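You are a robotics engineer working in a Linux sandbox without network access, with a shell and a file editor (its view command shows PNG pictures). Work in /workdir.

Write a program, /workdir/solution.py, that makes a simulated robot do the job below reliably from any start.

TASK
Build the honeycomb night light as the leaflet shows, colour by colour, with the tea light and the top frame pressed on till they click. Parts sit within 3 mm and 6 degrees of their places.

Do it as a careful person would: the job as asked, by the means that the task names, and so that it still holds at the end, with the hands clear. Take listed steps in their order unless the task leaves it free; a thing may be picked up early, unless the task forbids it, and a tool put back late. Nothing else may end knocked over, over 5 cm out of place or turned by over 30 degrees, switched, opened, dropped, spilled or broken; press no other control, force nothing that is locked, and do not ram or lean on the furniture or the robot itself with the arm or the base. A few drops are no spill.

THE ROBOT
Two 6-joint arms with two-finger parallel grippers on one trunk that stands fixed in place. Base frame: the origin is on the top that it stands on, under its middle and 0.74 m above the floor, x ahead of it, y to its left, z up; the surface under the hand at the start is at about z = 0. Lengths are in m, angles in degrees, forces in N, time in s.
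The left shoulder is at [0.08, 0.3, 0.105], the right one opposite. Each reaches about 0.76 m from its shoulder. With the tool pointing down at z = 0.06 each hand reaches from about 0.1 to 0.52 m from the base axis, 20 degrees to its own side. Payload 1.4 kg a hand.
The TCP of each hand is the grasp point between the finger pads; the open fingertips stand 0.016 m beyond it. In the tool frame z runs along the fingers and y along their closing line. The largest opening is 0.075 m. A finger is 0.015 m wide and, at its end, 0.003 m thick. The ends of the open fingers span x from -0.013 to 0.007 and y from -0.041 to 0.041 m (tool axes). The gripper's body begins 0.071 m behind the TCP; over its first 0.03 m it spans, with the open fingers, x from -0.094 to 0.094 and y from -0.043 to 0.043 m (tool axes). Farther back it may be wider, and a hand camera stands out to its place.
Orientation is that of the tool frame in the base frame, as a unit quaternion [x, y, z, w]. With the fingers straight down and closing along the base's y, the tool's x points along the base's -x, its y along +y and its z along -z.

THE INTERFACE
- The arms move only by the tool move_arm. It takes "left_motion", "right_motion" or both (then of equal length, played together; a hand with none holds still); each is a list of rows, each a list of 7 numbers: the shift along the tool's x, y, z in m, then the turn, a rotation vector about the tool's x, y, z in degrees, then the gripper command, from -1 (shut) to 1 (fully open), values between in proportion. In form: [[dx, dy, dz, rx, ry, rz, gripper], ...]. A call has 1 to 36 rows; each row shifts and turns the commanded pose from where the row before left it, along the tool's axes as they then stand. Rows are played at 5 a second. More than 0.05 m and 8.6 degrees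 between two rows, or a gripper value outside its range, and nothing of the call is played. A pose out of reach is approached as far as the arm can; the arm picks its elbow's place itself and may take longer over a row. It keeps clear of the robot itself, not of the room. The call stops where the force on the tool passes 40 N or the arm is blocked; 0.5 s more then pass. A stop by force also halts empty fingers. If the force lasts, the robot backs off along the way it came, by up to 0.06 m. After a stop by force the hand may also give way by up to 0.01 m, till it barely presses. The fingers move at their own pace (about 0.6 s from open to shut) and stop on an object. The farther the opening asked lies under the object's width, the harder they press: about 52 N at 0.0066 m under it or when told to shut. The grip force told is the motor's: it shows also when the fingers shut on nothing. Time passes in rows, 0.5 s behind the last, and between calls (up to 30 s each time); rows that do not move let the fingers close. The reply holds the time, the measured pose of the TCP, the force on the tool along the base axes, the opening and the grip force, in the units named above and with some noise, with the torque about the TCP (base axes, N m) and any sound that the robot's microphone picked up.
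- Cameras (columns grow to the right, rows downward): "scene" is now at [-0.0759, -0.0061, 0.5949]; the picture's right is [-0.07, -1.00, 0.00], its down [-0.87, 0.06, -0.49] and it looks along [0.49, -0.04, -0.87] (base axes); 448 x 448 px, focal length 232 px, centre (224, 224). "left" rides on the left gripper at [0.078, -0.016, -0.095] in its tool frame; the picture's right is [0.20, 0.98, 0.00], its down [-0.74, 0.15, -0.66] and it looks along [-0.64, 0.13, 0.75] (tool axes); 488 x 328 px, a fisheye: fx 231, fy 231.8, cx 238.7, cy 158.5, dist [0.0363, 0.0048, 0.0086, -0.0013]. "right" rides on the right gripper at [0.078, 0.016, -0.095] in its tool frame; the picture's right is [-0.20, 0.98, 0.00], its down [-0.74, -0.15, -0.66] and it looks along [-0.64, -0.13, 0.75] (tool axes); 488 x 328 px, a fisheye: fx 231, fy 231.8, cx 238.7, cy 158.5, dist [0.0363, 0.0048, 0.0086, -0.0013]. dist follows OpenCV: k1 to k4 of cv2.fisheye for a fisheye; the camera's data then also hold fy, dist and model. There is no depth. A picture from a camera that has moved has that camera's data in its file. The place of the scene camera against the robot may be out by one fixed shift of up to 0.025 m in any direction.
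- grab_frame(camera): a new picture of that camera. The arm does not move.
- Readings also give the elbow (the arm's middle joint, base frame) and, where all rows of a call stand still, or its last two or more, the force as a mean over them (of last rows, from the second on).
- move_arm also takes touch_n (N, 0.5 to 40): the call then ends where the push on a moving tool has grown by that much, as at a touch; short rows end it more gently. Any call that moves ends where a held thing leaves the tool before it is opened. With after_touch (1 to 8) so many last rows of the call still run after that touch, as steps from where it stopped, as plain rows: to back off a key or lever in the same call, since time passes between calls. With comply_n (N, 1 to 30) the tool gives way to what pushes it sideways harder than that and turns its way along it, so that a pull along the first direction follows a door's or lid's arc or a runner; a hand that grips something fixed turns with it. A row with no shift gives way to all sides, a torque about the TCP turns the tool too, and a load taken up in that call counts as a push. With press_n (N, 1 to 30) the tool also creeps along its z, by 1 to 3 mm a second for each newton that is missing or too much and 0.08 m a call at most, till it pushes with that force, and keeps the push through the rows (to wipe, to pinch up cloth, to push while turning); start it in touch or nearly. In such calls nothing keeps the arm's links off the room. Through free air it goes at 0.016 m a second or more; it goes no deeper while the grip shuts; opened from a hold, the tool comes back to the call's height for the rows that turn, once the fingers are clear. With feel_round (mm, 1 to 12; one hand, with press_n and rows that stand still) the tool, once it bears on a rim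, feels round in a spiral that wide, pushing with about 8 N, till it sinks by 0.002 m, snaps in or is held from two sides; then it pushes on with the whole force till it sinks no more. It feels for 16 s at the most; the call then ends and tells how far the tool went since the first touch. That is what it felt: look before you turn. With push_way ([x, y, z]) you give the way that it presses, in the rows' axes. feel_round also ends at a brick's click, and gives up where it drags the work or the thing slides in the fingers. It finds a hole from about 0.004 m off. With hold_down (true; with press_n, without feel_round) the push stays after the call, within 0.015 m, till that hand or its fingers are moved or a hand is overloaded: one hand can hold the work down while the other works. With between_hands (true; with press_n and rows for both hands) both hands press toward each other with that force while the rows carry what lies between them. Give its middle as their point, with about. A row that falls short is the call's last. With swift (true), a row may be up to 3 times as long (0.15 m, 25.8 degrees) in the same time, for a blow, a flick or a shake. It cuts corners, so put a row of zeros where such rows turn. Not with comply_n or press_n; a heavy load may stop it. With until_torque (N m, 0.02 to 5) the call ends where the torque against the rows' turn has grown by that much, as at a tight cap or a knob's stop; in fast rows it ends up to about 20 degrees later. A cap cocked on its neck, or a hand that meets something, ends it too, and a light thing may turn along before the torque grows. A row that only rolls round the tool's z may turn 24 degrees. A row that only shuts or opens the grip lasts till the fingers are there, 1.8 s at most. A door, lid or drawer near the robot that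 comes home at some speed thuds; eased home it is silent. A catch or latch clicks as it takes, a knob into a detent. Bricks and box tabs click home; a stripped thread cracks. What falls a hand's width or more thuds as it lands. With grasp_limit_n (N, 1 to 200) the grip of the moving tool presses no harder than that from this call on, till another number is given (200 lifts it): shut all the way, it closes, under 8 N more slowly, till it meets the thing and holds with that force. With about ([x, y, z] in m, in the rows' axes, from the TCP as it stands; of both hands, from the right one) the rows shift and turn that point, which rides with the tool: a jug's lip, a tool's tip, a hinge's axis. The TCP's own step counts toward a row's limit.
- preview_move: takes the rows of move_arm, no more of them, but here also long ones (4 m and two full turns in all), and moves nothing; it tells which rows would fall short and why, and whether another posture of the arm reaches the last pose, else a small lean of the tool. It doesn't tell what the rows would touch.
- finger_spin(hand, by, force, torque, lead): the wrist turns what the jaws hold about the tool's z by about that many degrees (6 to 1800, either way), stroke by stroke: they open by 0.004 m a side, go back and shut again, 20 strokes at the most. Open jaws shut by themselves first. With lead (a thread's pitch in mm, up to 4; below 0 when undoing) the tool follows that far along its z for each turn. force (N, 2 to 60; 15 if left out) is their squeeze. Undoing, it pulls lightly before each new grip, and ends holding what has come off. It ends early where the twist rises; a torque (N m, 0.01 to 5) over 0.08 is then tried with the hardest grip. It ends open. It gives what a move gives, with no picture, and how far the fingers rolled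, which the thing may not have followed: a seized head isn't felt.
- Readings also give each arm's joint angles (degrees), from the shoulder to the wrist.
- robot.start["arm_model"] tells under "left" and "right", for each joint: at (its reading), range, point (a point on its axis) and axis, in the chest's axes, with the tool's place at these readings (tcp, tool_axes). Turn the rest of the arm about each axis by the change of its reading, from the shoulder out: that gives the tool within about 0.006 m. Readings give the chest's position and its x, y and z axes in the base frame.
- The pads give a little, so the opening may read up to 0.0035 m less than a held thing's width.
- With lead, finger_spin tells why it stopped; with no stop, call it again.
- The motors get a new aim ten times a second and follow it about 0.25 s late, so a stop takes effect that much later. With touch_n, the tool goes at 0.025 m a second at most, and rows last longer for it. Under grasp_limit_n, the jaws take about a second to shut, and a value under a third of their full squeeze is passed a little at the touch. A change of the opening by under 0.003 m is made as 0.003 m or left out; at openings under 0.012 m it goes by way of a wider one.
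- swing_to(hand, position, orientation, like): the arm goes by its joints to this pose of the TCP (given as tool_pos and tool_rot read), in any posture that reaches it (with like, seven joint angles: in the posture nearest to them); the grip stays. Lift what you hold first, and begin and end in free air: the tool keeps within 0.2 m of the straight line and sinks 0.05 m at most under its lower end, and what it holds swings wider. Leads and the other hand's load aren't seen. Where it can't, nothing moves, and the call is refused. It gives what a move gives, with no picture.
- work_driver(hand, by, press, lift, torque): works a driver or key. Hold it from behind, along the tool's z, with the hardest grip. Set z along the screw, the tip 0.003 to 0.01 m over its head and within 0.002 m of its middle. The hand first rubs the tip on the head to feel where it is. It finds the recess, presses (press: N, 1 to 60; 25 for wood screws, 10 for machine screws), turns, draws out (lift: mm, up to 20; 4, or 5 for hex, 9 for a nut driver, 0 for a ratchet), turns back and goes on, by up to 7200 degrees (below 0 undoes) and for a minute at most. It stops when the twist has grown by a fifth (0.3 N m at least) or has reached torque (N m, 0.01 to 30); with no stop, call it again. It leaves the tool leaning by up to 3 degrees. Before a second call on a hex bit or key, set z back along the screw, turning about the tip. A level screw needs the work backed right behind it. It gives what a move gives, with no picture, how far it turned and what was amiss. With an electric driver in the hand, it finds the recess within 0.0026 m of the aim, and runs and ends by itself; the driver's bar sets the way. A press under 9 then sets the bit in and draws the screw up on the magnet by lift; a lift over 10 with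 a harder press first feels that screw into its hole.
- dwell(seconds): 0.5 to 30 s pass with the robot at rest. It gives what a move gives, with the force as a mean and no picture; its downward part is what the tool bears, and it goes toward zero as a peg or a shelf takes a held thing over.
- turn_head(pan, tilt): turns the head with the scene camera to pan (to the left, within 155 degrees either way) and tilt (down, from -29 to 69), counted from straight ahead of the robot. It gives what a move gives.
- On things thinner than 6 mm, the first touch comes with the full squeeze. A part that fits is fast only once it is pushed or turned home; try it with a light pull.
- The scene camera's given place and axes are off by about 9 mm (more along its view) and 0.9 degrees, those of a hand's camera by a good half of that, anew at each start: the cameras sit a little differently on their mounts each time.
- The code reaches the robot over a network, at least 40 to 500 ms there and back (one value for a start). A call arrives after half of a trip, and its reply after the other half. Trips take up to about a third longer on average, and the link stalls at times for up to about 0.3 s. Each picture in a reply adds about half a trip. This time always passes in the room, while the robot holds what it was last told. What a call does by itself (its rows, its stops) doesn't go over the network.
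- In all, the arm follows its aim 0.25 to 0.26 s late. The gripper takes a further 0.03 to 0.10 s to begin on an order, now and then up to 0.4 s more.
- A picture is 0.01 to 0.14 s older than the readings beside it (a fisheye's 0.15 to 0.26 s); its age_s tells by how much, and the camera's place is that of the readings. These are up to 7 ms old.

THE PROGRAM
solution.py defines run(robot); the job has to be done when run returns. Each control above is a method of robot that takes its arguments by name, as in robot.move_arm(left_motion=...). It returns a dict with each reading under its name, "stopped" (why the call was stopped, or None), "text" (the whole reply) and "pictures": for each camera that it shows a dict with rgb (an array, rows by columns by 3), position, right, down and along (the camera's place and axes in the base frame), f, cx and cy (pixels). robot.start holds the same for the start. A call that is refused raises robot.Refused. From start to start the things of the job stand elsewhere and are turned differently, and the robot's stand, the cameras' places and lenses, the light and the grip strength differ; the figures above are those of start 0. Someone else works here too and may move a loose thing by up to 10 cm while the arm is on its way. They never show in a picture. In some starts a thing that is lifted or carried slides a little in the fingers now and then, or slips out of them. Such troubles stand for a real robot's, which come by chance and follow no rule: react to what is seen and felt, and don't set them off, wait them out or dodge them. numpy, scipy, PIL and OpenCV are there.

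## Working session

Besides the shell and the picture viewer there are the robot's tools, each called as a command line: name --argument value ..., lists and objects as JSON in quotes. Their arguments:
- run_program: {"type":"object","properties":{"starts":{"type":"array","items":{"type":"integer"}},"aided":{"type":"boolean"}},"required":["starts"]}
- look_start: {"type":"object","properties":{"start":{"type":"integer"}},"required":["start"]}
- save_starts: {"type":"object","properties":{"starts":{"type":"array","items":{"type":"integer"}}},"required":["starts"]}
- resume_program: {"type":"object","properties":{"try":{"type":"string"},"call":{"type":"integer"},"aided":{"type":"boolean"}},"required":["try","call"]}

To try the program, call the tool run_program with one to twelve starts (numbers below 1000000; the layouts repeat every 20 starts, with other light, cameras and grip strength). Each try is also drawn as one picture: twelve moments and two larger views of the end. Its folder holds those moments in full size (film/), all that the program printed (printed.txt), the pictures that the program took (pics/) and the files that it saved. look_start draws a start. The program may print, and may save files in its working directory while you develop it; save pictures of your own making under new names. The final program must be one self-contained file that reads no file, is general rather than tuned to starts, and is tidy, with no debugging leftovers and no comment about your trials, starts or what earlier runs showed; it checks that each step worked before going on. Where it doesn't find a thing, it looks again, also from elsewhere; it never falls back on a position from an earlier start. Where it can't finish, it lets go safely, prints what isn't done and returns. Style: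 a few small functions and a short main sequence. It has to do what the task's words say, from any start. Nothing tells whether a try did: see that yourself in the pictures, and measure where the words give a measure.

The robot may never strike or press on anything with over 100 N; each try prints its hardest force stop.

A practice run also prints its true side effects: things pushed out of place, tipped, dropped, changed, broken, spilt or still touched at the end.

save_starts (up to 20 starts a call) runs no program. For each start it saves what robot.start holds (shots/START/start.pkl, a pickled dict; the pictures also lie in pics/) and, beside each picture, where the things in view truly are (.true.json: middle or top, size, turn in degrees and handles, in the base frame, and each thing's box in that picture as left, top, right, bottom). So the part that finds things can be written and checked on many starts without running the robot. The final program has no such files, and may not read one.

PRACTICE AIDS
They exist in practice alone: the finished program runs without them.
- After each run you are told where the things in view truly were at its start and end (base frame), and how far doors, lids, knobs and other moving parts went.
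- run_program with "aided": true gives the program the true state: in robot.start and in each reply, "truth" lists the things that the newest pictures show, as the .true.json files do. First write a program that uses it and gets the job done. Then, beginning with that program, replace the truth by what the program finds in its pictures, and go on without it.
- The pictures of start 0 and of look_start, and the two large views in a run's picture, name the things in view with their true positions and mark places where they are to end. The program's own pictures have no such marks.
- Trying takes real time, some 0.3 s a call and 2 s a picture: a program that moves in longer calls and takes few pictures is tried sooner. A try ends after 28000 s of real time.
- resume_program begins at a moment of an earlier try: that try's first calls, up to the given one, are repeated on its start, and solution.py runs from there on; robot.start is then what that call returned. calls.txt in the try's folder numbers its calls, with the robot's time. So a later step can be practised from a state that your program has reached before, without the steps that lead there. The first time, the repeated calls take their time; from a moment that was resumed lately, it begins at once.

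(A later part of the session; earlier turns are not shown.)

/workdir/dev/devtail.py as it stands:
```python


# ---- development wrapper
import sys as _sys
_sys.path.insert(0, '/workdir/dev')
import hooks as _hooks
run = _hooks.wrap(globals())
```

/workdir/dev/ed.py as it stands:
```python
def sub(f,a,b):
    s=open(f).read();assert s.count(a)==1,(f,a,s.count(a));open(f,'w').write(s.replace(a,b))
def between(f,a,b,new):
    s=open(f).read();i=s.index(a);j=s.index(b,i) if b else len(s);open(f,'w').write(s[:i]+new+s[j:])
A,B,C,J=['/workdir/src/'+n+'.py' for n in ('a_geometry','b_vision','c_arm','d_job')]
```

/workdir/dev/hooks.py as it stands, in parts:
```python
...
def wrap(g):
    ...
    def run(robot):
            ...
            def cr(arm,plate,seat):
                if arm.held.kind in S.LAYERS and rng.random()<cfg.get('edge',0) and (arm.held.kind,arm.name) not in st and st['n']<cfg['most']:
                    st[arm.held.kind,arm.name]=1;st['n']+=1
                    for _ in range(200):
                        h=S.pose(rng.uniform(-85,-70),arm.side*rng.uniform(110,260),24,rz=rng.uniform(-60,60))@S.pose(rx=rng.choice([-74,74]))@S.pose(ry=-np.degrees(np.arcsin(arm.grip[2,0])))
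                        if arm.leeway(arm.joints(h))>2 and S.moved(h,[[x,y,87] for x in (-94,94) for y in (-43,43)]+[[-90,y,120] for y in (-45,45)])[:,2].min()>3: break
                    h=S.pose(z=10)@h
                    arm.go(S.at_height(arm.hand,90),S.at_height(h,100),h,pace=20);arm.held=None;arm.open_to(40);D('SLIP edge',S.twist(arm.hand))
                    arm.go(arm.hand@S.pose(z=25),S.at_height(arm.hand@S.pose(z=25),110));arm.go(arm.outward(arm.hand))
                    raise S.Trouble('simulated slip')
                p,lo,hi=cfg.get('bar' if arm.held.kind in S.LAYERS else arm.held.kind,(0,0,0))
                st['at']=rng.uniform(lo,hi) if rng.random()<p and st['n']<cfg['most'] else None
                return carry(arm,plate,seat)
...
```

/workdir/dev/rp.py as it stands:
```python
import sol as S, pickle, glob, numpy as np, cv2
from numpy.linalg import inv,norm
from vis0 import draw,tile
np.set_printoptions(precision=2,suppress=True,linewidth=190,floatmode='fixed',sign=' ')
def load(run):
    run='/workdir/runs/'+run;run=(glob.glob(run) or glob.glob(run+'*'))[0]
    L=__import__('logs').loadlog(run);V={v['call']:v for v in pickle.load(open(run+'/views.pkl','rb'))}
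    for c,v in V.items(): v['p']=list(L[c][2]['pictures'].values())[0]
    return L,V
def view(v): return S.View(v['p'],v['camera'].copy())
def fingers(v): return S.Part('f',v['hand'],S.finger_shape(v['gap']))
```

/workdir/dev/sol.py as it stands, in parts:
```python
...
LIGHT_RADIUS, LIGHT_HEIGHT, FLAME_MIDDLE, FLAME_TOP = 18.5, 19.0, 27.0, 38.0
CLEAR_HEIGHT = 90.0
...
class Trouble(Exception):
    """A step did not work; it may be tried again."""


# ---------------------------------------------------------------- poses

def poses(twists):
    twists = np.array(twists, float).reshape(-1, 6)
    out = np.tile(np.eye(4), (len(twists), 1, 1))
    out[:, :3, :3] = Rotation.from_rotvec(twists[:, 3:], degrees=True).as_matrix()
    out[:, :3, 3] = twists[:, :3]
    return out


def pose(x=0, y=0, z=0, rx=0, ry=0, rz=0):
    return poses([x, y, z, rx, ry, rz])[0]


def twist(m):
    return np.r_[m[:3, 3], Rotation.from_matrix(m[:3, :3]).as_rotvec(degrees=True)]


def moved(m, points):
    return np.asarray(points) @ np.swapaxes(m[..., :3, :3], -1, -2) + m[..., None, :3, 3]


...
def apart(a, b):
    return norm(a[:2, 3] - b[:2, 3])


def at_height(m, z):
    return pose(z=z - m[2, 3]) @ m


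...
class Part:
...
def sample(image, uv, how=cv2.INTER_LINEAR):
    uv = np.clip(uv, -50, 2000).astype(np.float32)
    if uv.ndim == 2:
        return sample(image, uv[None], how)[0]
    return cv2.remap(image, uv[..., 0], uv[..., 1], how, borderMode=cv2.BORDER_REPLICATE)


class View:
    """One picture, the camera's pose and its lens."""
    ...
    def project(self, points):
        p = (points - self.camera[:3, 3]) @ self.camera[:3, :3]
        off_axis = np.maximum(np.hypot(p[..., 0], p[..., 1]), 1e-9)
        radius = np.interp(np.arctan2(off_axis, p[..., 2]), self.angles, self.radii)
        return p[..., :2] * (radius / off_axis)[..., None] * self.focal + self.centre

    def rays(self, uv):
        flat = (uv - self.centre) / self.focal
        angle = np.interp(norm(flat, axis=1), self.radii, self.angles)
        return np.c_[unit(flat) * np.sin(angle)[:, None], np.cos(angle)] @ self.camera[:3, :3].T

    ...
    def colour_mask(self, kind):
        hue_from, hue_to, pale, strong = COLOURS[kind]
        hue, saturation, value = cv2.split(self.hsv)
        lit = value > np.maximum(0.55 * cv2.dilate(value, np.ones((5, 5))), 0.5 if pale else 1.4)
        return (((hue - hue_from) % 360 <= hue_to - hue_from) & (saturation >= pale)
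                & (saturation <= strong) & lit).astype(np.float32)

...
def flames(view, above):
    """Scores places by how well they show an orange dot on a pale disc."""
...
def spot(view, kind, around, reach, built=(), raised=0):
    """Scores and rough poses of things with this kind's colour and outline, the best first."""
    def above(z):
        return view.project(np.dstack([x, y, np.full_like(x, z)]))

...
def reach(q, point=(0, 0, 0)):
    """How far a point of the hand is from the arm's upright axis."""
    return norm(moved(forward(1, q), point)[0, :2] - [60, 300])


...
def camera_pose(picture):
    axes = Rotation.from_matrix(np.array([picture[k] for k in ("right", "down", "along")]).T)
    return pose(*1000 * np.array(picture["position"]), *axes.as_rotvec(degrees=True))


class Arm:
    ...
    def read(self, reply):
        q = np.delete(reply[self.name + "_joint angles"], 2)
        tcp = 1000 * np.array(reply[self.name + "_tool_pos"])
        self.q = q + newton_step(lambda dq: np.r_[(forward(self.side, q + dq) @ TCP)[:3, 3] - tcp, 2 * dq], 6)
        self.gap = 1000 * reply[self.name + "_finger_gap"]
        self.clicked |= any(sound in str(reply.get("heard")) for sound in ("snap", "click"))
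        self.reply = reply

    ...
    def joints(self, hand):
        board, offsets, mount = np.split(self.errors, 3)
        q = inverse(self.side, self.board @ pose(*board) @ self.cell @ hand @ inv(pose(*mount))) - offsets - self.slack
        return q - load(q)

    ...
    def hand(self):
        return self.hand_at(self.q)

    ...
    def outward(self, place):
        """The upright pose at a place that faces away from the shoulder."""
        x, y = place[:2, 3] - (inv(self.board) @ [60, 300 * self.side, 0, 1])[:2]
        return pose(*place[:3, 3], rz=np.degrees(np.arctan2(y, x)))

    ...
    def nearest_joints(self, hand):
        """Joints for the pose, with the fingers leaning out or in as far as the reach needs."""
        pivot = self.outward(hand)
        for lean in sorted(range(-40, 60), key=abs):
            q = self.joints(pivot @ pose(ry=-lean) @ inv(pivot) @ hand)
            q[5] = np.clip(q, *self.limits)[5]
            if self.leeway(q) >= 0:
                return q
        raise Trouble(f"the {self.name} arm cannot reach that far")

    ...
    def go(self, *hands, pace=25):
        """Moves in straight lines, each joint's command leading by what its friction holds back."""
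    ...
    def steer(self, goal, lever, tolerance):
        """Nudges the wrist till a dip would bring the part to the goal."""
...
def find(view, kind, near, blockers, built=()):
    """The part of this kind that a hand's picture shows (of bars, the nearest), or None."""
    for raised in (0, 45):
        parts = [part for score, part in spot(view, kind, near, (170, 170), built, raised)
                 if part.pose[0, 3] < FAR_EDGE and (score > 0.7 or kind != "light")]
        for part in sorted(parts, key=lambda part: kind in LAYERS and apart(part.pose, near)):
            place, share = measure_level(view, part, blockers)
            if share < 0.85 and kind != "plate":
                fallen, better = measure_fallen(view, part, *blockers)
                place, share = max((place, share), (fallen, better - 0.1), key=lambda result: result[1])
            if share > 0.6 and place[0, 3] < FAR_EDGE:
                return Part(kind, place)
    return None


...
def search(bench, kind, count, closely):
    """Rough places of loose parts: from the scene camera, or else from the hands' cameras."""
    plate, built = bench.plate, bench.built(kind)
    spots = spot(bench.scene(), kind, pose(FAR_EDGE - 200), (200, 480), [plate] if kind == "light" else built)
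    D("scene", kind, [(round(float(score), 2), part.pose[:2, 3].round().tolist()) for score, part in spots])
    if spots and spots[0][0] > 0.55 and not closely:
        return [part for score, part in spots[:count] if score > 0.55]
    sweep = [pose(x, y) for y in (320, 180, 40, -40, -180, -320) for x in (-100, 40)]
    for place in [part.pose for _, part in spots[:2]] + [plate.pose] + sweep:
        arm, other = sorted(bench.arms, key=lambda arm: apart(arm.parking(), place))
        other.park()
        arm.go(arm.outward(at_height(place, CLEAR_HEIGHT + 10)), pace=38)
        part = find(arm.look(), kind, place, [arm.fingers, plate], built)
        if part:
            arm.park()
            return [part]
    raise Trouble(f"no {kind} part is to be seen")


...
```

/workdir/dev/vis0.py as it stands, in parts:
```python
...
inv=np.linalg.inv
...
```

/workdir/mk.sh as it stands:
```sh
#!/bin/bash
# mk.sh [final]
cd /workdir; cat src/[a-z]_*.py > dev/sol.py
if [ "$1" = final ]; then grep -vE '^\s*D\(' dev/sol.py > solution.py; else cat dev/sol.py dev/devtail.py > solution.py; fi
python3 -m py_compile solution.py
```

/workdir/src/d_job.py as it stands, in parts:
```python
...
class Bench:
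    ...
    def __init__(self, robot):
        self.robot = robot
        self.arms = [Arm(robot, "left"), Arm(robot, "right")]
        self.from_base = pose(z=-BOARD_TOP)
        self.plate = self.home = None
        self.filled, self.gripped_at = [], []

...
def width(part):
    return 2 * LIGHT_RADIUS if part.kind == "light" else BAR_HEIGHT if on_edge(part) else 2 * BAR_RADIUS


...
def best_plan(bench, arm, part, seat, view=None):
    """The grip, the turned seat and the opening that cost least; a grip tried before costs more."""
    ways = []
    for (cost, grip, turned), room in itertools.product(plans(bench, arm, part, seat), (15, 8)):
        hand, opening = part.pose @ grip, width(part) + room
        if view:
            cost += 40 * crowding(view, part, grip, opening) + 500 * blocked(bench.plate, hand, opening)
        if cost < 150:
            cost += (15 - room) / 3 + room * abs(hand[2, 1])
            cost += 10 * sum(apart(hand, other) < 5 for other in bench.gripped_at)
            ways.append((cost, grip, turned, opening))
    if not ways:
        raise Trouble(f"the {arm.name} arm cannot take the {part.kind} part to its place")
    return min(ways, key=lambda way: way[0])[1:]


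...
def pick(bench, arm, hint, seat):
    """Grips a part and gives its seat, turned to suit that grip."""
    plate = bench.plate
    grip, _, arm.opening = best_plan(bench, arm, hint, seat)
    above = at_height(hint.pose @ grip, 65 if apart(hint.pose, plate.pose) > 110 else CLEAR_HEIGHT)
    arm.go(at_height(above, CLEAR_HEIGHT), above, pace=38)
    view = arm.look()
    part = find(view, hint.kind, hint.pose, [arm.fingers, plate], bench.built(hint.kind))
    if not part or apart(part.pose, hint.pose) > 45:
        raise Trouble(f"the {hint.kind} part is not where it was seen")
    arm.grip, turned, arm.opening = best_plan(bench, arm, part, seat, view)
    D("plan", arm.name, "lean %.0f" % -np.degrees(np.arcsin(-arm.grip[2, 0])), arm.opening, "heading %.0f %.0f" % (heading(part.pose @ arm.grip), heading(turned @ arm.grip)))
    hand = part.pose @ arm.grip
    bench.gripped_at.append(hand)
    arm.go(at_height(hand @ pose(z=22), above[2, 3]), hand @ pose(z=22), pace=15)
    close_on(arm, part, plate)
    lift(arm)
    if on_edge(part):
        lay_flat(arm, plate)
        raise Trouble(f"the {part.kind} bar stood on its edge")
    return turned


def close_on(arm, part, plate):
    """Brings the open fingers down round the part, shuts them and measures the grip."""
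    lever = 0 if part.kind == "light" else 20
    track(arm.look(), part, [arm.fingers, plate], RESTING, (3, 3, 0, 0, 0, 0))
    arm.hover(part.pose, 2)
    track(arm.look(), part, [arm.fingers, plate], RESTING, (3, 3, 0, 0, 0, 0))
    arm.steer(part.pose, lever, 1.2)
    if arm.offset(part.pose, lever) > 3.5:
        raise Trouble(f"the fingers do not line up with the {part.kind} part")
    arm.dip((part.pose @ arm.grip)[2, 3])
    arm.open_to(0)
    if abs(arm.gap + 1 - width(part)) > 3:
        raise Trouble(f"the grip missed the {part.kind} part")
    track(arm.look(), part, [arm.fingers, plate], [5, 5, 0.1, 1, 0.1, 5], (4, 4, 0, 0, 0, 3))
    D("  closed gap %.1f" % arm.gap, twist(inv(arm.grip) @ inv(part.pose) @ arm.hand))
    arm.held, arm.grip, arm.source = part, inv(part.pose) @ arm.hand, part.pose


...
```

```bash
cd /workdir; cat > dev/t26.py <<'E'
"""data set for spotting the light"""
from rp import *
import json,os
data=[]
for d in sorted(glob.glob('shots/*')):
    st=pickle.load(open(d+'/start.pkl','rb'))
    for c in ('scene','left'):
        t=json.load(open(f'{d}/pics/000_{c}.true.json'));t=t if isinstance(t,list) else t['things']
        l=[x for x in t if 'tea light' in x['name']]
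        p=dict(st['pictures'][c]);cam=S.pose(z=-19)@S.camera_pose(p)
        if l:
            box=[v for k,v in l[0].items() if 'box' in k][0];v=S.View(p,cam);r=v.rays(np.array([[(box[0]+box[2])/2,(box[1]+box[3])/2]]))[0]
            data.append(dict(name=d+c,cam=cam,p=p,scene=c=='scene',at=(cam[:3,3]+r*(15-cam[2,3])/r[2])[:2],around=S.pose(330) if c=='scene' else None,tilt=0,plate=None))
for d in sorted(glob.glob('runs/0[123]*/views.pkl')):
    d=d.split('/')[1]
    if int(d[:3])<16 or 25<int(d[:3])<36: continue
    try: L,V=load(d)
    except Exception as e: print(d,e);continue
    if not L[0][2].get('truth'): continue
    pl=[f['out'][0] for v in V.values() for f in v.get('fits',[]) if f['kind']=='plate' and v.get('arm')=='left' and f['out'][1]>.7]
    if not pl: continue
    P=[x for x in L[0][2]['truth'] if 'plate' in x['name']][0];P=S.pose(*1000*np.array(P['centre'][:2]),rz=P['yaw']+90)
    for c,v in V.items():
        l=[x for x in L[c][2].get('truth') or [] if 'tea light' in x['name']]
        if not l or c<12 or c>135: continue
        xy=1000*np.array(l[0]['centre'])
        if norm(xy[:2]-P[:2,3])<60 or xy[2]>48: continue
        if 'arm' in v:
            at=S.moved(pl[0]@inv(P),xy)[0,:2]
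            if v['arm']=='left' and v['hand'][2,3]>55 and norm(at-v['hand'][:2,3])<90: data.append(dict(name=f'{d}#{c}',cam=v['camera'],p=v['p'],scene=False,at=at,around=None,tilt=l[0]['tilt']))
        elif v['p']['rgb'].shape[0]==448 and c>30:
            data.append(dict(name=f'{d}#{c}',cam=S.pose(z=-19)@S.camera_pose(v['p']),p=v['p'],scene=True,at=xy[:2],around=S.pose(330),tilt=l[0]['tilt']))
pickle.dump(data,open('dev/lights.pkl','wb'));print(len(data),sum(d['scene'] for d in data))
E
python3 dev/t26.py 2>&1 | tail -5
cat > dev/t27.py <<'E'
from rp import *
data=pickle.load(open('dev/lights.pkl','rb'));out={}
for d in data:
    v=S.View(d['p'],d['cam'])
    if d['scene']:
        pl=S.spot(v,'plate',S.pose(330),(250,450))[0][1] if d.get('pl') is None else S.Part('plate',d['pl']);d['pl']=pl.pose
        sp=S.spot(v,'light',S.pose(pl.pose[0,3]-20,pl.pose[1,3]),(200,480),[pl])
    else: sp=S.spot(v,'light',S.pose(*d['at']),(170,170))
    good=max([s for s,p in sp if norm(p.pose[:2,3]-d['at'])<40],default=0);bad=max([s for s,p in sp if norm(p.pose[:2,3]-d['at'])>=40],default=0)
    out.setdefault((d['scene'],d['tilt']>10),[]).append((round(float(good),2),round(float(bad),2),d['name']))
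for k,o in out.items():
    o.sort();print('scene,tilted',k,len(o),'good pct',np.percentile([x[0] for x in o],[0,5,25,50]),'bad',np.percentile([x[1] for x in o],[50,90,100]),'wrong first',sum(x[1]>=x[0] for x in o));print('  ',o[:5])
pickle.dump(data,open('dev/lights.pkl','wb'))
E
time python3 dev/t27.py
```

```text
317 145
scene,tilted (True, False) 138 good pct [ 0.00  0.00  0.42  0.69] bad [ 0.00  0.30  0.84] wrong first 20
   [(0.0, 0.0, '022_start68#121'), (0.0, 0.0, '022_start68#128'), (0.0, 0.0, '022_start68#135'), (0.0, 0.0, '025_start120#106'), (0.0, 0.0, '036_start140#34')]
scene,tilted (False, False) 160 good pct [ 0.00  0.00  0.91  2.60] bad [ 0.00  0.34  2.80] wrong first 37
   [(0.0, 0.0, '020_start41#36'), (0.0, 0.0, '022_start68#36'), (0.0, 0.0, '022_start68#43'), (0.0, 0.0, '022_start68#50'), (0.0, 0.0, 'shots/0left')]
scene,tilted (True, True) 7 good pct [ 0.00  0.00  0.00  0.00] bad [ 0.00  0.27  0.30] wrong first 5
   [(0.0, 0.0, '036_start143#107'), (0.0, 0.0, '036_start143#126'), (0.0, 0.0, '036_start143#92'), (0.0, 0.25, '036_start158#100'), (0.0, 0.3, '036_start158#70')]
scene,tilted (False, True) 12 good pct [ 0.27  0.27  0.29  0.32] bad [ 0.00  0.38  0.39] wrong first 2
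   [(0.27, 0.0, '036_start158#102'), (0.27, 0.39, '036_start143#83'), (0.29, 0.0, '036_start143#117'), (0.29, 0.0, '036_start158#114'), (0.3, 0.0, '036_start158#110')]
real	0m33.484s
user	0m33.466s
sys	0m0.295s
```

```bash
cd /workdir; cat >> dev/t27.py <<'E'
D={d['name']:d for d in data};ims=[]
for k,lim in (((True,False),.3),((False,False),.8)):
    for g,b,n in [x for x in out[k] if x[0]<lim or x[1]>x[0]][:36]:
        d=D[n];v=S.View(d['p'],d['cam']);u,w=v.project(np.r_[d['at'],15]).astype(int);h=20 if k[0] else 55
        im=np.pad(d['p']['rgb'],((200,200),(200,200),(0,0)))[200+w-h:200+w+h,200+u-h:200+u+h,::-1]
        im=cv2.resize(im,(100,100));cv2.putText(im,n.replace('shots/','').replace('_start',' '),(1,9),0,.33,(0,255,255));cv2.putText(im,f'{g} {b}',(1,96),0,.35,(0,255,0));ims.append(im)
ims+=[0*ims[0]]*(-len(ims)%11)
cv2.imwrite('v/a.png',np.vstack([np.hstack(ims[i:i+11]) for i in range(0,len(ims),11)]))
E
python3 dev/t27.py >/dev/null
```

```text
(no output)
```

View /workdir/v/a.png

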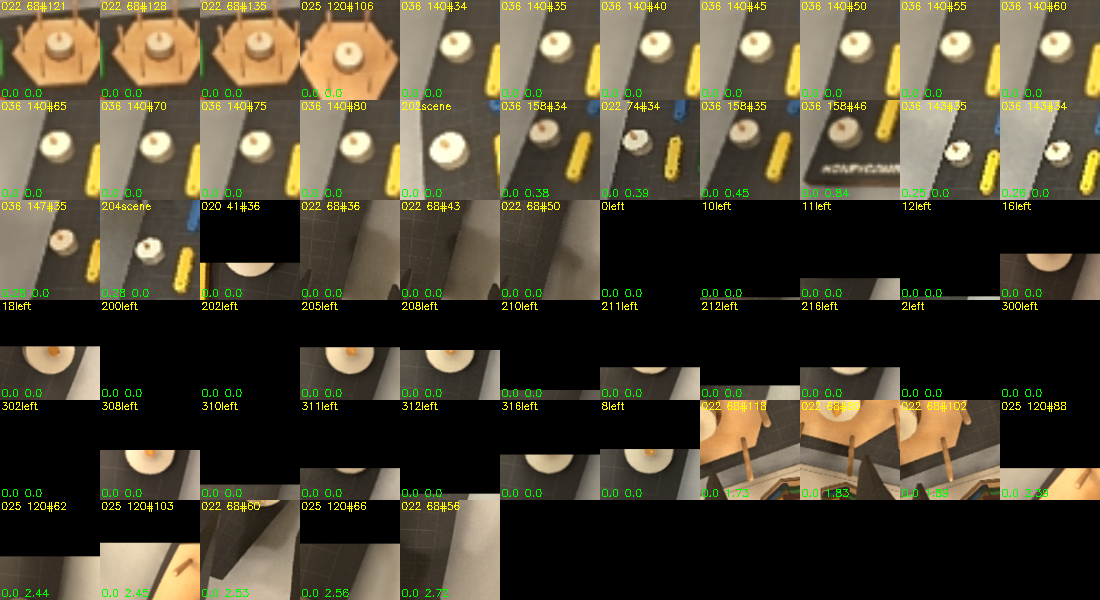

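```bash
cd /workdir; PYTHONPATH=dev:$PYTHONPATH python3 - <<'E'
from ed import *
from rp import *
data=pickle.load(open('dev/lights.pkl','rb'))
def ok(d):
    u,w=S.View(d['p'],d['cam']).project(np.r_[d['at'],15])
    return w>35 and not d['name'].startswith(('022_start68','025_start120')) and not (d['name'].startswith('036_start140') and d['scene'] and not d['name'].endswith('#35'))
pickle.dump([d for d in data if ok(d)],open('dev/lights.pkl','wb'))
s=open('dev/t27.py').read().replace("<40]","<55]").replace(">=40]",">=55]").replace("print('  ',o[:5])","print('  ',o[:4])");open('dev/t27.py','w').write(s)
E
python3 dev/t27.py; PYTHONPATH=dev:$PYTHONPATH python3 - <<'E'
from ed import *
between(B,'def flames(','def spot(','''def flames(view, above):
    """Scores places by how well they show an orange dot on a pale disc."""
    red, _, blue = cv2.split(view.rgb + 10)
    warmth = sample(np.log(red / blue), above(FLAME_MIDDLE))
    ring = (abs(np.hypot(*np.mgrid[-7:8, -7:8]) - 6) < 1).astype(np.uint8)
    disc = cv2.filter2D(sample(view.colour_mask("light"), above(LIGHT_HEIGHT)), -1, ring / ring.sum())
    warmth = cv2.blur(warmth, (3, 3))
    return 2.5 * (warmth - cv2.dilate(warmth, ring)).clip(0) * (disc > 0.6)


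''')
E
./mk.sh; echo; python3 dev/t27.py
```

```text
scene,tilted (True, False) 118 good pct [ 0.00  0.31  0.53  0.73] bad [ 0.00  0.29  0.49] wrong first 2
   [(0.0, 0.0, '036_start140#35'), (0.0, 0.0, 'shots/202scene'), (0.25, 0.0, '036_start143#35'), (0.26, 0.0, '036_start143#34')]
scene,tilted (False, False) 92 good pct [ 0.57  1.64  2.50  2.67] bad [ 0.00  0.00  0.88] wrong first 0
   [(0.57, 0.0, '020_start56#36'), (0.64, 0.0, '022_start65#36'), (0.87, 0.0, '020_start50#36'), (0.92, 0.0, '025_start138#37')]
scene,tilted (True, True) 7 good pct [ 0.00  0.00  0.00  0.00] bad [ 0.00  0.10  0.25] wrong first 4
   [(0.0, 0.0, '036_start143#107'), (0.0, 0.0, '036_start143#126'), (0.0, 0.0, '036_start143#92'), (0.0, 0.25, '036_start158#100')]
scene,tilted (False, True) 12 good pct [ 0.27  0.27  0.29  0.32] bad [ 0.00  0.38  0.39] wrong first 2
   [(0.27, 0.0, '036_start158#102'), (0.27, 0.39, '036_start143#83'), (0.29, 0.0, '036_start143#117'), (0.29, 0.0, '036_start158#114')]

scene,tilted (True, False) 118 good pct [ 0.46  0.60  0.83  1.08] bad [ 0.39  0.92  1.38] wrong first 6
   [(0.46, 0.0, 'shots/303scene'), (0.51, 0.0, 'shots/209scene'), (0.57, 0.49, 'shots/213scene'), (0.57, 0.7, '025_start138#42')]
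scene,tilted (False, False) 92 good pct [ 0.94  1.95  2.23  2.35] bad [ 0.00  0.72  1.40] wrong first 1
   [(0.94, 1.1, '022_start65#36'), (1.01, 0.0, '020_start56#36'), (1.27, 1.06, '025_start138#37'), (1.42, 0.0, '020_start50#36')]
scene,tilted (True, True) 7 good pct [ 0.30  0.32  0.52  0.68] bad [ 0.82  0.95  0.98] wrong first 4
   [(0.3, 0.0, '036_start158#100'), (0.37, 0.0, '036_start158#70'), (0.67, 0.93, '036_start143#107'), (0.68, 0.39, '036_start143#126')]
scene,tilted (False, True) 12 good pct [ 0.34  0.36  0.72  0.98] bad [ 0.13  0.38  0.44] wrong first 0
   [(0.34, 0.0, '036_start158#114'), (0.38, 0.0, '036_start158#102'), (0.4, 0.0, '036_start158#110'), (0.83, 0.38, '036_start143#83')]
```

```bash
cd /workdir; cat > dev/t28.py <<'E'
from rp import *
data=pickle.load(open('dev/lights.pkl','rb'));c=[]
for d in data:
    v=S.View(d['p'],d['cam'])
    sp=S.spot(v,'light',S.pose(d['pl'][0,3]-20,d['pl'][1,3]),(200,480),[S.Part('plate',d['pl'])]) if d['scene'] else S.spot(v,'light',S.pose(*d['at']),(170,170))
    for s,p in [(s,p) for s,p in sp if norm(p.pose[:2,3]-d['at'])>=55][:1]:
        u,w=v.project(p.pose[:3,3]+[0,0,27]).astype(int);h=25 if d['scene'] else 50
        im=cv2.resize(np.pad(d['p']['rgb'],((200,200),(200,200),(0,0)))[200+w-h:200+w+h,200+u-h:200+u+h,::-1],(90,90));cv2.putText(im,'%.2f %d'%(s,d['scene']),(1,86),0,.35,(0,255,0));c.append((s,im))
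ims=[im for s,im in sorted(c,key=lambda x:-x[0])[:36]];ims+=[0*ims[0]]*(-len(ims)%12)
cv2.imwrite('v/a.png',np.vstack([np.hstack(ims[i:i+12]) for i in range(0,len(ims),12)]))
E
python3 dev/t28.py
```

```text
(no output)
```

View /workdir/v/a.png

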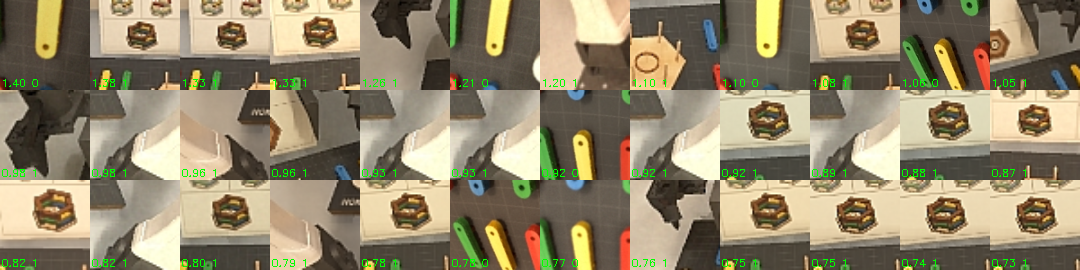

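```bash
cd /workdir; for k in 0.15 0.25; do PYTHONPATH=dev:$PYTHONPATH python3 - <<E
from ed import *
between(B,'def flames(','def spot(','''def flames(view, above):
    """Scores places by how well they show an orange dot on a pale disc."""
    hue, saturation, _ = cv2.split(view.hsv)
    orange = saturation * np.cos(np.radians(hue - 30)) ** 3
    ring = (abs(np.hypot(*np.mgrid[-7:8, -7:8]) - 6) < 1).astype(np.uint8)
    dot = cv2.blur(sample(orange, above(FLAME_MIDDLE)), (3, 3))
    around = cv2.dilate(sample(np.maximum(orange, saturation - $k), above(FLAME_MIDDLE)), ring)
    disc = cv2.filter2D(sample(view.colour_mask("light"), above(LIGHT_HEIGHT)), -1, ring / ring.sum())
    return 5 * (dot - around) * (disc > 0.6)


''')
E
./mk.sh; echo $k; python3 dev/t27.py; done
```

```text
0.15
scene,tilted (True, False) 118 good pct [ 0.31  0.37  0.57  0.77] bad [ 0.00  0.42  0.64] wrong first 1
   [(0.31, 0.0, '036_start147#35'), (0.33, 0.0, '036_start147#34'), (0.34, 0.31, '023_start83#35'), (0.35, 0.0, '020_start49#34')]
scene,tilted (False, False) 92 good pct [ 0.60  2.11  2.63  2.76] bad [ 0.00  0.29  1.00] wrong first 0
   [(0.6, 0.29, '020_start56#36'), (0.68, 0.0, '022_start65#36'), (0.9, 0.0, '020_start50#36'), (0.94, 0.0, '025_start138#37')]
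scene,tilted (True, True) 7 good pct [ 0.00  0.10  0.40  0.51] bad [ 0.29  0.32  0.33] wrong first 1
   [(0.0, 0.25, '036_start158#100'), (0.33, 0.0, '036_start158#70'), (0.47, 0.32, '036_start143#107'), (0.51, 0.28, '036_start143#126')]
scene,tilted (False, True) 12 good pct [ 0.27  0.28  0.29  0.32] bad [ 0.00  0.38  0.40] wrong first 2
   [(0.27, 0.0, '036_start158#102'), (0.28, 0.39, '036_start143#83'), (0.29, 0.0, '036_start143#117'), (0.29, 0.0, '036_start158#114')]
0.25
scene,tilted (True, False) 118 good pct [ 0.31  0.37  0.57  0.77] bad [ 0.00  0.42  0.70] wrong first 1
   [(0.31, 0.0, '036_start147#35'), (0.33, 0.0, '036_start147#34'), (0.34, 0.31, '023_start83#35'), (0.35, 0.0, '020_start49#34')]
scene,tilted (False, False) 92 good pct [ 0.60  2.33  2.63  2.76] bad [ 0.00  0.29  1.00] wrong first 0
   [(0.6, 0.29, '020_start56#36'), (0.68, 0.0, '022_start65#36'), (0.9, 0.0, '020_start50#36'), (0.94, 0.0, '025_start138#37')]
scene,tilted (True, True) 7 good pct [ 0.00  0.10  0.40  0.51] bad [ 0.29  0.32  0.33] wrong first 1
   [(0.0, 0.25, '036_start158#100'), (0.33, 0.0, '036_start158#70'), (0.47, 0.32, '036_start143#107'), (0.51, 0.28, '036_start143#126')]
scene,tilted (False, True) 12 good pct [ 0.27  0.28  0.29  0.32] bad [ 0.00  0.38  0.40] wrong first 2
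   [(0.27, 0.0, '036_start158#102'), (0.28, 0.39, '036_start143#83'), (0.29, 0.0, '036_start143#117'), (0.29, 0.0, '036_start158#114')]
```

```bash
cd /workdir; PYTHONPATH=dev:$PYTHONPATH python3 - <<'E'
from ed import *
sub(B,"saturation - 0.25)","saturation - 0.15)")
sub(A,'''    """A step did not work; it may be tried again."""
''','''    """A step did not work; it may be tried again."""


class OutOfReach(Trouble):
    """A move was not begun, as the arm cannot take all of its poses."""
''')
sub(C,'raise Trouble(f"the {self.name} arm cannot reach that far")','raise OutOfReach(f"the {self.name} arm cannot reach there")')
sub(J,'''        arm.go(arm.outward(at_height(place, CLEAR_HEIGHT + 10)), pace=38)
        part = find(''','''        hand = arm.outward(at_height(place, CLEAR_HEIGHT + 10))
        with suppress(OutOfReach):
            arm.go(hand @ pose(max(0, 210 - reach(arm.joints(hand)))), pace=38)
        part = find(''')
sub(J,'''    """The part of this kind that a hand's picture shows (of bars, the nearest), or None."""
''','''    """The part of this kind that a hand's picture shows (of bars, the nearest), or None."""
    seen_tilted = [Part(kind, near)] if near[2, 2] < 0.99 else []
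''')
sub(J,"for part in sorted(parts, key=","for part in sorted(parts + seen_tilted, key=")
E
./mk.sh; cat > dev/t29.py <<'E'
from rp import *
import sys,re
ims=[]
for run,c in [a.split('#') for a in sys.argv[1:]]:
    L,V=load(run);c=int(c);cs=[k for k in V if k<c and 'arm' in V[k]][-3:];v=V[cs[-1]];arm=v['arm']
    f=v['fits'][-1];kind=f['kind']
    dbg=[l.strip() for l in open(f'runs/{run}/dbg.txt') if l.startswith(f'#{cs[0]} plan')]
    t=[(x['centre'][2],x['tilt']) for x in L[cs[0]][2]['truth'] if x['name'].startswith(kind) and (x['tilt'] or x['centre'][2] not in (.031,.032,.042,.052,.062))]
    print(run,c,kind,S.twist(f['out'][0]),'%.2f'%f['out'][1],t,dbg,'gap',L[c][2].get(arm+'_finger_gap'),'z',[round(1000*L[i][2][arm+'_tool_pos'][2]) for i in range(c-5,c+1) if arm+'_tool_pos' in L[i][2]])
    ims.append(np.vstack([V[k]['p']['rgb'][10:230,120:360,::-1] for k in (cs[0],cs[2])]))
cv2.imwrite('v/a.png',np.hstack(ims))
E
python3 dev/t29.py 036_start147#178 036_start147#232 036_start153#292 036_start153#347 036_start153#405
```

```text
036_start147 178 blue [ 18.13 213.78  -0.41   0.68  -0.08  -0.99] 0.94 [(0.024, 0)] ['#161 plan left lean 10 24.0 heading -1 -30'] gap 0.0 z [54, 54, 52, 52, 52, 51]
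036_start147 232 blue [ 17.27 213.00   0.56   0.64   0.61  -1.46] 0.96 [(0.024, 0)] ['#217 plan left lean 10 24.0 heading -1 -30'] gap 0.0 z [55, 55, 54, 53, 53, 52]
036_start153 292 green [ -52.64 -132.43    0.05   -0.50    0.23   -0.57] 0.93 [(0.041, 0), (0.024, 180)] ['#275 plan right lean 7 31.0 heading -1 30'] gap 0.0 z [52, 52, 51, 52, 52, 52]
036_start153 347 green [ -52.72 -132.76    0.23    0.08    0.29   -0.15] 0.90 [(0.041, 0), (0.024, 180)] ['#330 plan right lean 7 31.0 heading -0 30'] gap 0.0 z [52, 52, 51, 51, 52, 52]
036_start153 405 green [ -52.08 -137.12   -0.47   -0.17   -0.26   -0.69] 0.93 [(0.041, 0), (0.024, 180)] ['#388 plan right lean 7 24.0 heading -1 30'] gap 0.0 z [52, 52, 51, 51, 52, 49]
```

View /workdir/v/a.png

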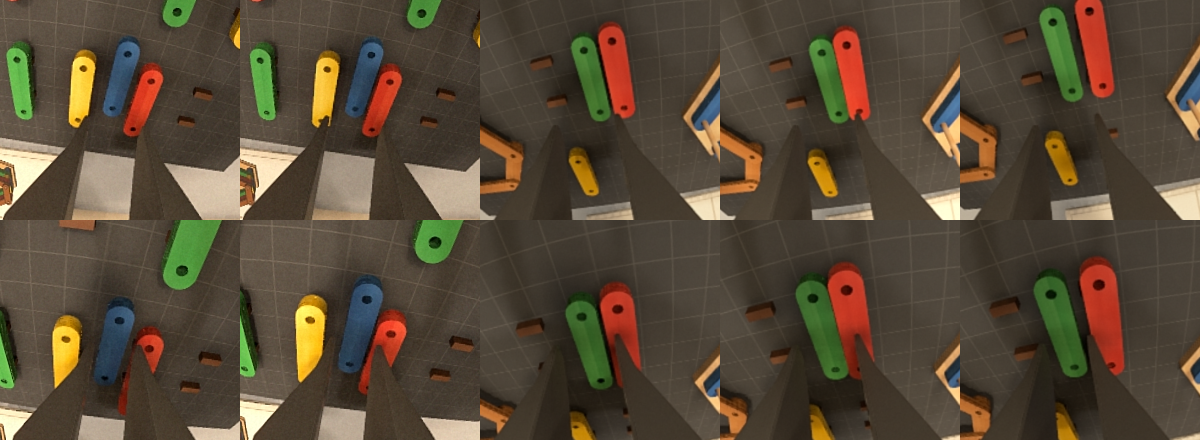

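```bash
cd /workdir; PYTHONPATH=dev:$PYTHONPATH python3 - <<'E'
from ed import *
sub(J,"seat), (15, 8)):","seat), (15, 8, 4)):")
sub(J,'''            cost += (15 - room) / 3 + room * abs(hand[2, 1])
            cost += 10 * sum(apart(hand, other) < 5 for other in bench.gripped_at)
''','''            cost += 35 / room + room * abs(hand[2, 1])
            cost += sum(7 * (apart(hand, other) < 5) + 7 * (opening == wide)
                        for other, wide in bench.tried_grips if apart(hand, other) < 28)
''')
sub(J,"bench.gripped_at.append(hand)","bench.tried_grips.append((hand, arm.opening))")
sub(J,"self.gripped_at","self.tried_grips")
sub(J,"arm.steer(part.pose, lever, 1.2)","arm.steer(part.pose, lever, min(1.2, (arm.opening - width(part)) / 6))")
E
grep -n "^def crowding" -A32 src/d_job.py
echo '{"bar":[0.3,0.05,0.3],"frame":[0.5,0.05,0.3],"light":[0.5,0.05,0.3],"most":6}' > dev/slip.json
python3 - <<'E'
s=open('/workdir/dev/hooks.py').read()
s=s.replace("if rng.random()<p and st['n']<cfg['most'] else None","if rng.random()<p and st['n']<cfg['most'] and arm.held.kind not in st else None\n                if st['at']: st[arm.held.kind]=1")
open('/workdir/dev/hooks.py','w').write(s)
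E
./mk.sh
```

```text
188:def crowding(view, part, grip, opening):
189-    """Share of the closing fingertips' way where the picture shows something else."""
190-    busy = ((view.hsv[..., 2] > 1.6) | (view.hsv[..., 1] > 0.4)) * view.uncovered([part])
191-    sweep = (opening - width(part)) / 4 + 1
192-    patch = lattice([10, sweep, 4], [2, 1, 4]) + [0, width(part) / 2 + 2.5 + sweep, 3]
193-    points = moved(part.pose @ grip, np.vstack([patch, patch * [1, -1, 1]]))
194-    return sample(busy, view.project(points), cv2.INTER_NEAREST).mean()
195-
196-
197-def blocked(plate, hand, opening):
198-    """Share of the span of the open fingertips that the plate, with all on it, keeps them from."""
199-    hand = inv(plate.pose) @ hand
200-    span = lattice([8, opening / 2 + 4, 0], [2, 2, 1])
201-    return plate.shape.hides(moved(hand, [0, 0, 1000])[0], moved(hand, span)).mean()
202-
203-
204-def best_plan(bench, arm, part, seat, view=None):
205-    """The grip, the turned seat and the opening that cost least; a grip tried before costs more."""
206-    ways = []
207-    for (cost, grip, turned), room in itertools.product(plans(bench, arm, part, seat), (15, 8, 4)):
208-        hand, opening = part.pose @ grip, width(part) + room
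209-        if view:
210-            cost += 40 * crowding(view, part, grip, opening) + 500 * blocked(bench.plate, hand, opening)
211-        if cost < 150:
212-            cost += 35 / room + room * abs(hand[2, 1])
213-            cost += sum(7 * (apart(hand, other) < 5) + 7 * (opening == wide)
214-                        for other, wide in bench.tried_grips if apart(hand, other) < 28)
215-            ways.append((cost, grip, turned, opening))
216-    if not ways:
217-        raise Trouble(f"the {arm.name} arm cannot take the {part.kind} part to its place")
218-    return min(ways, key=lambda way: way[0])[1:]
219-
220-
```

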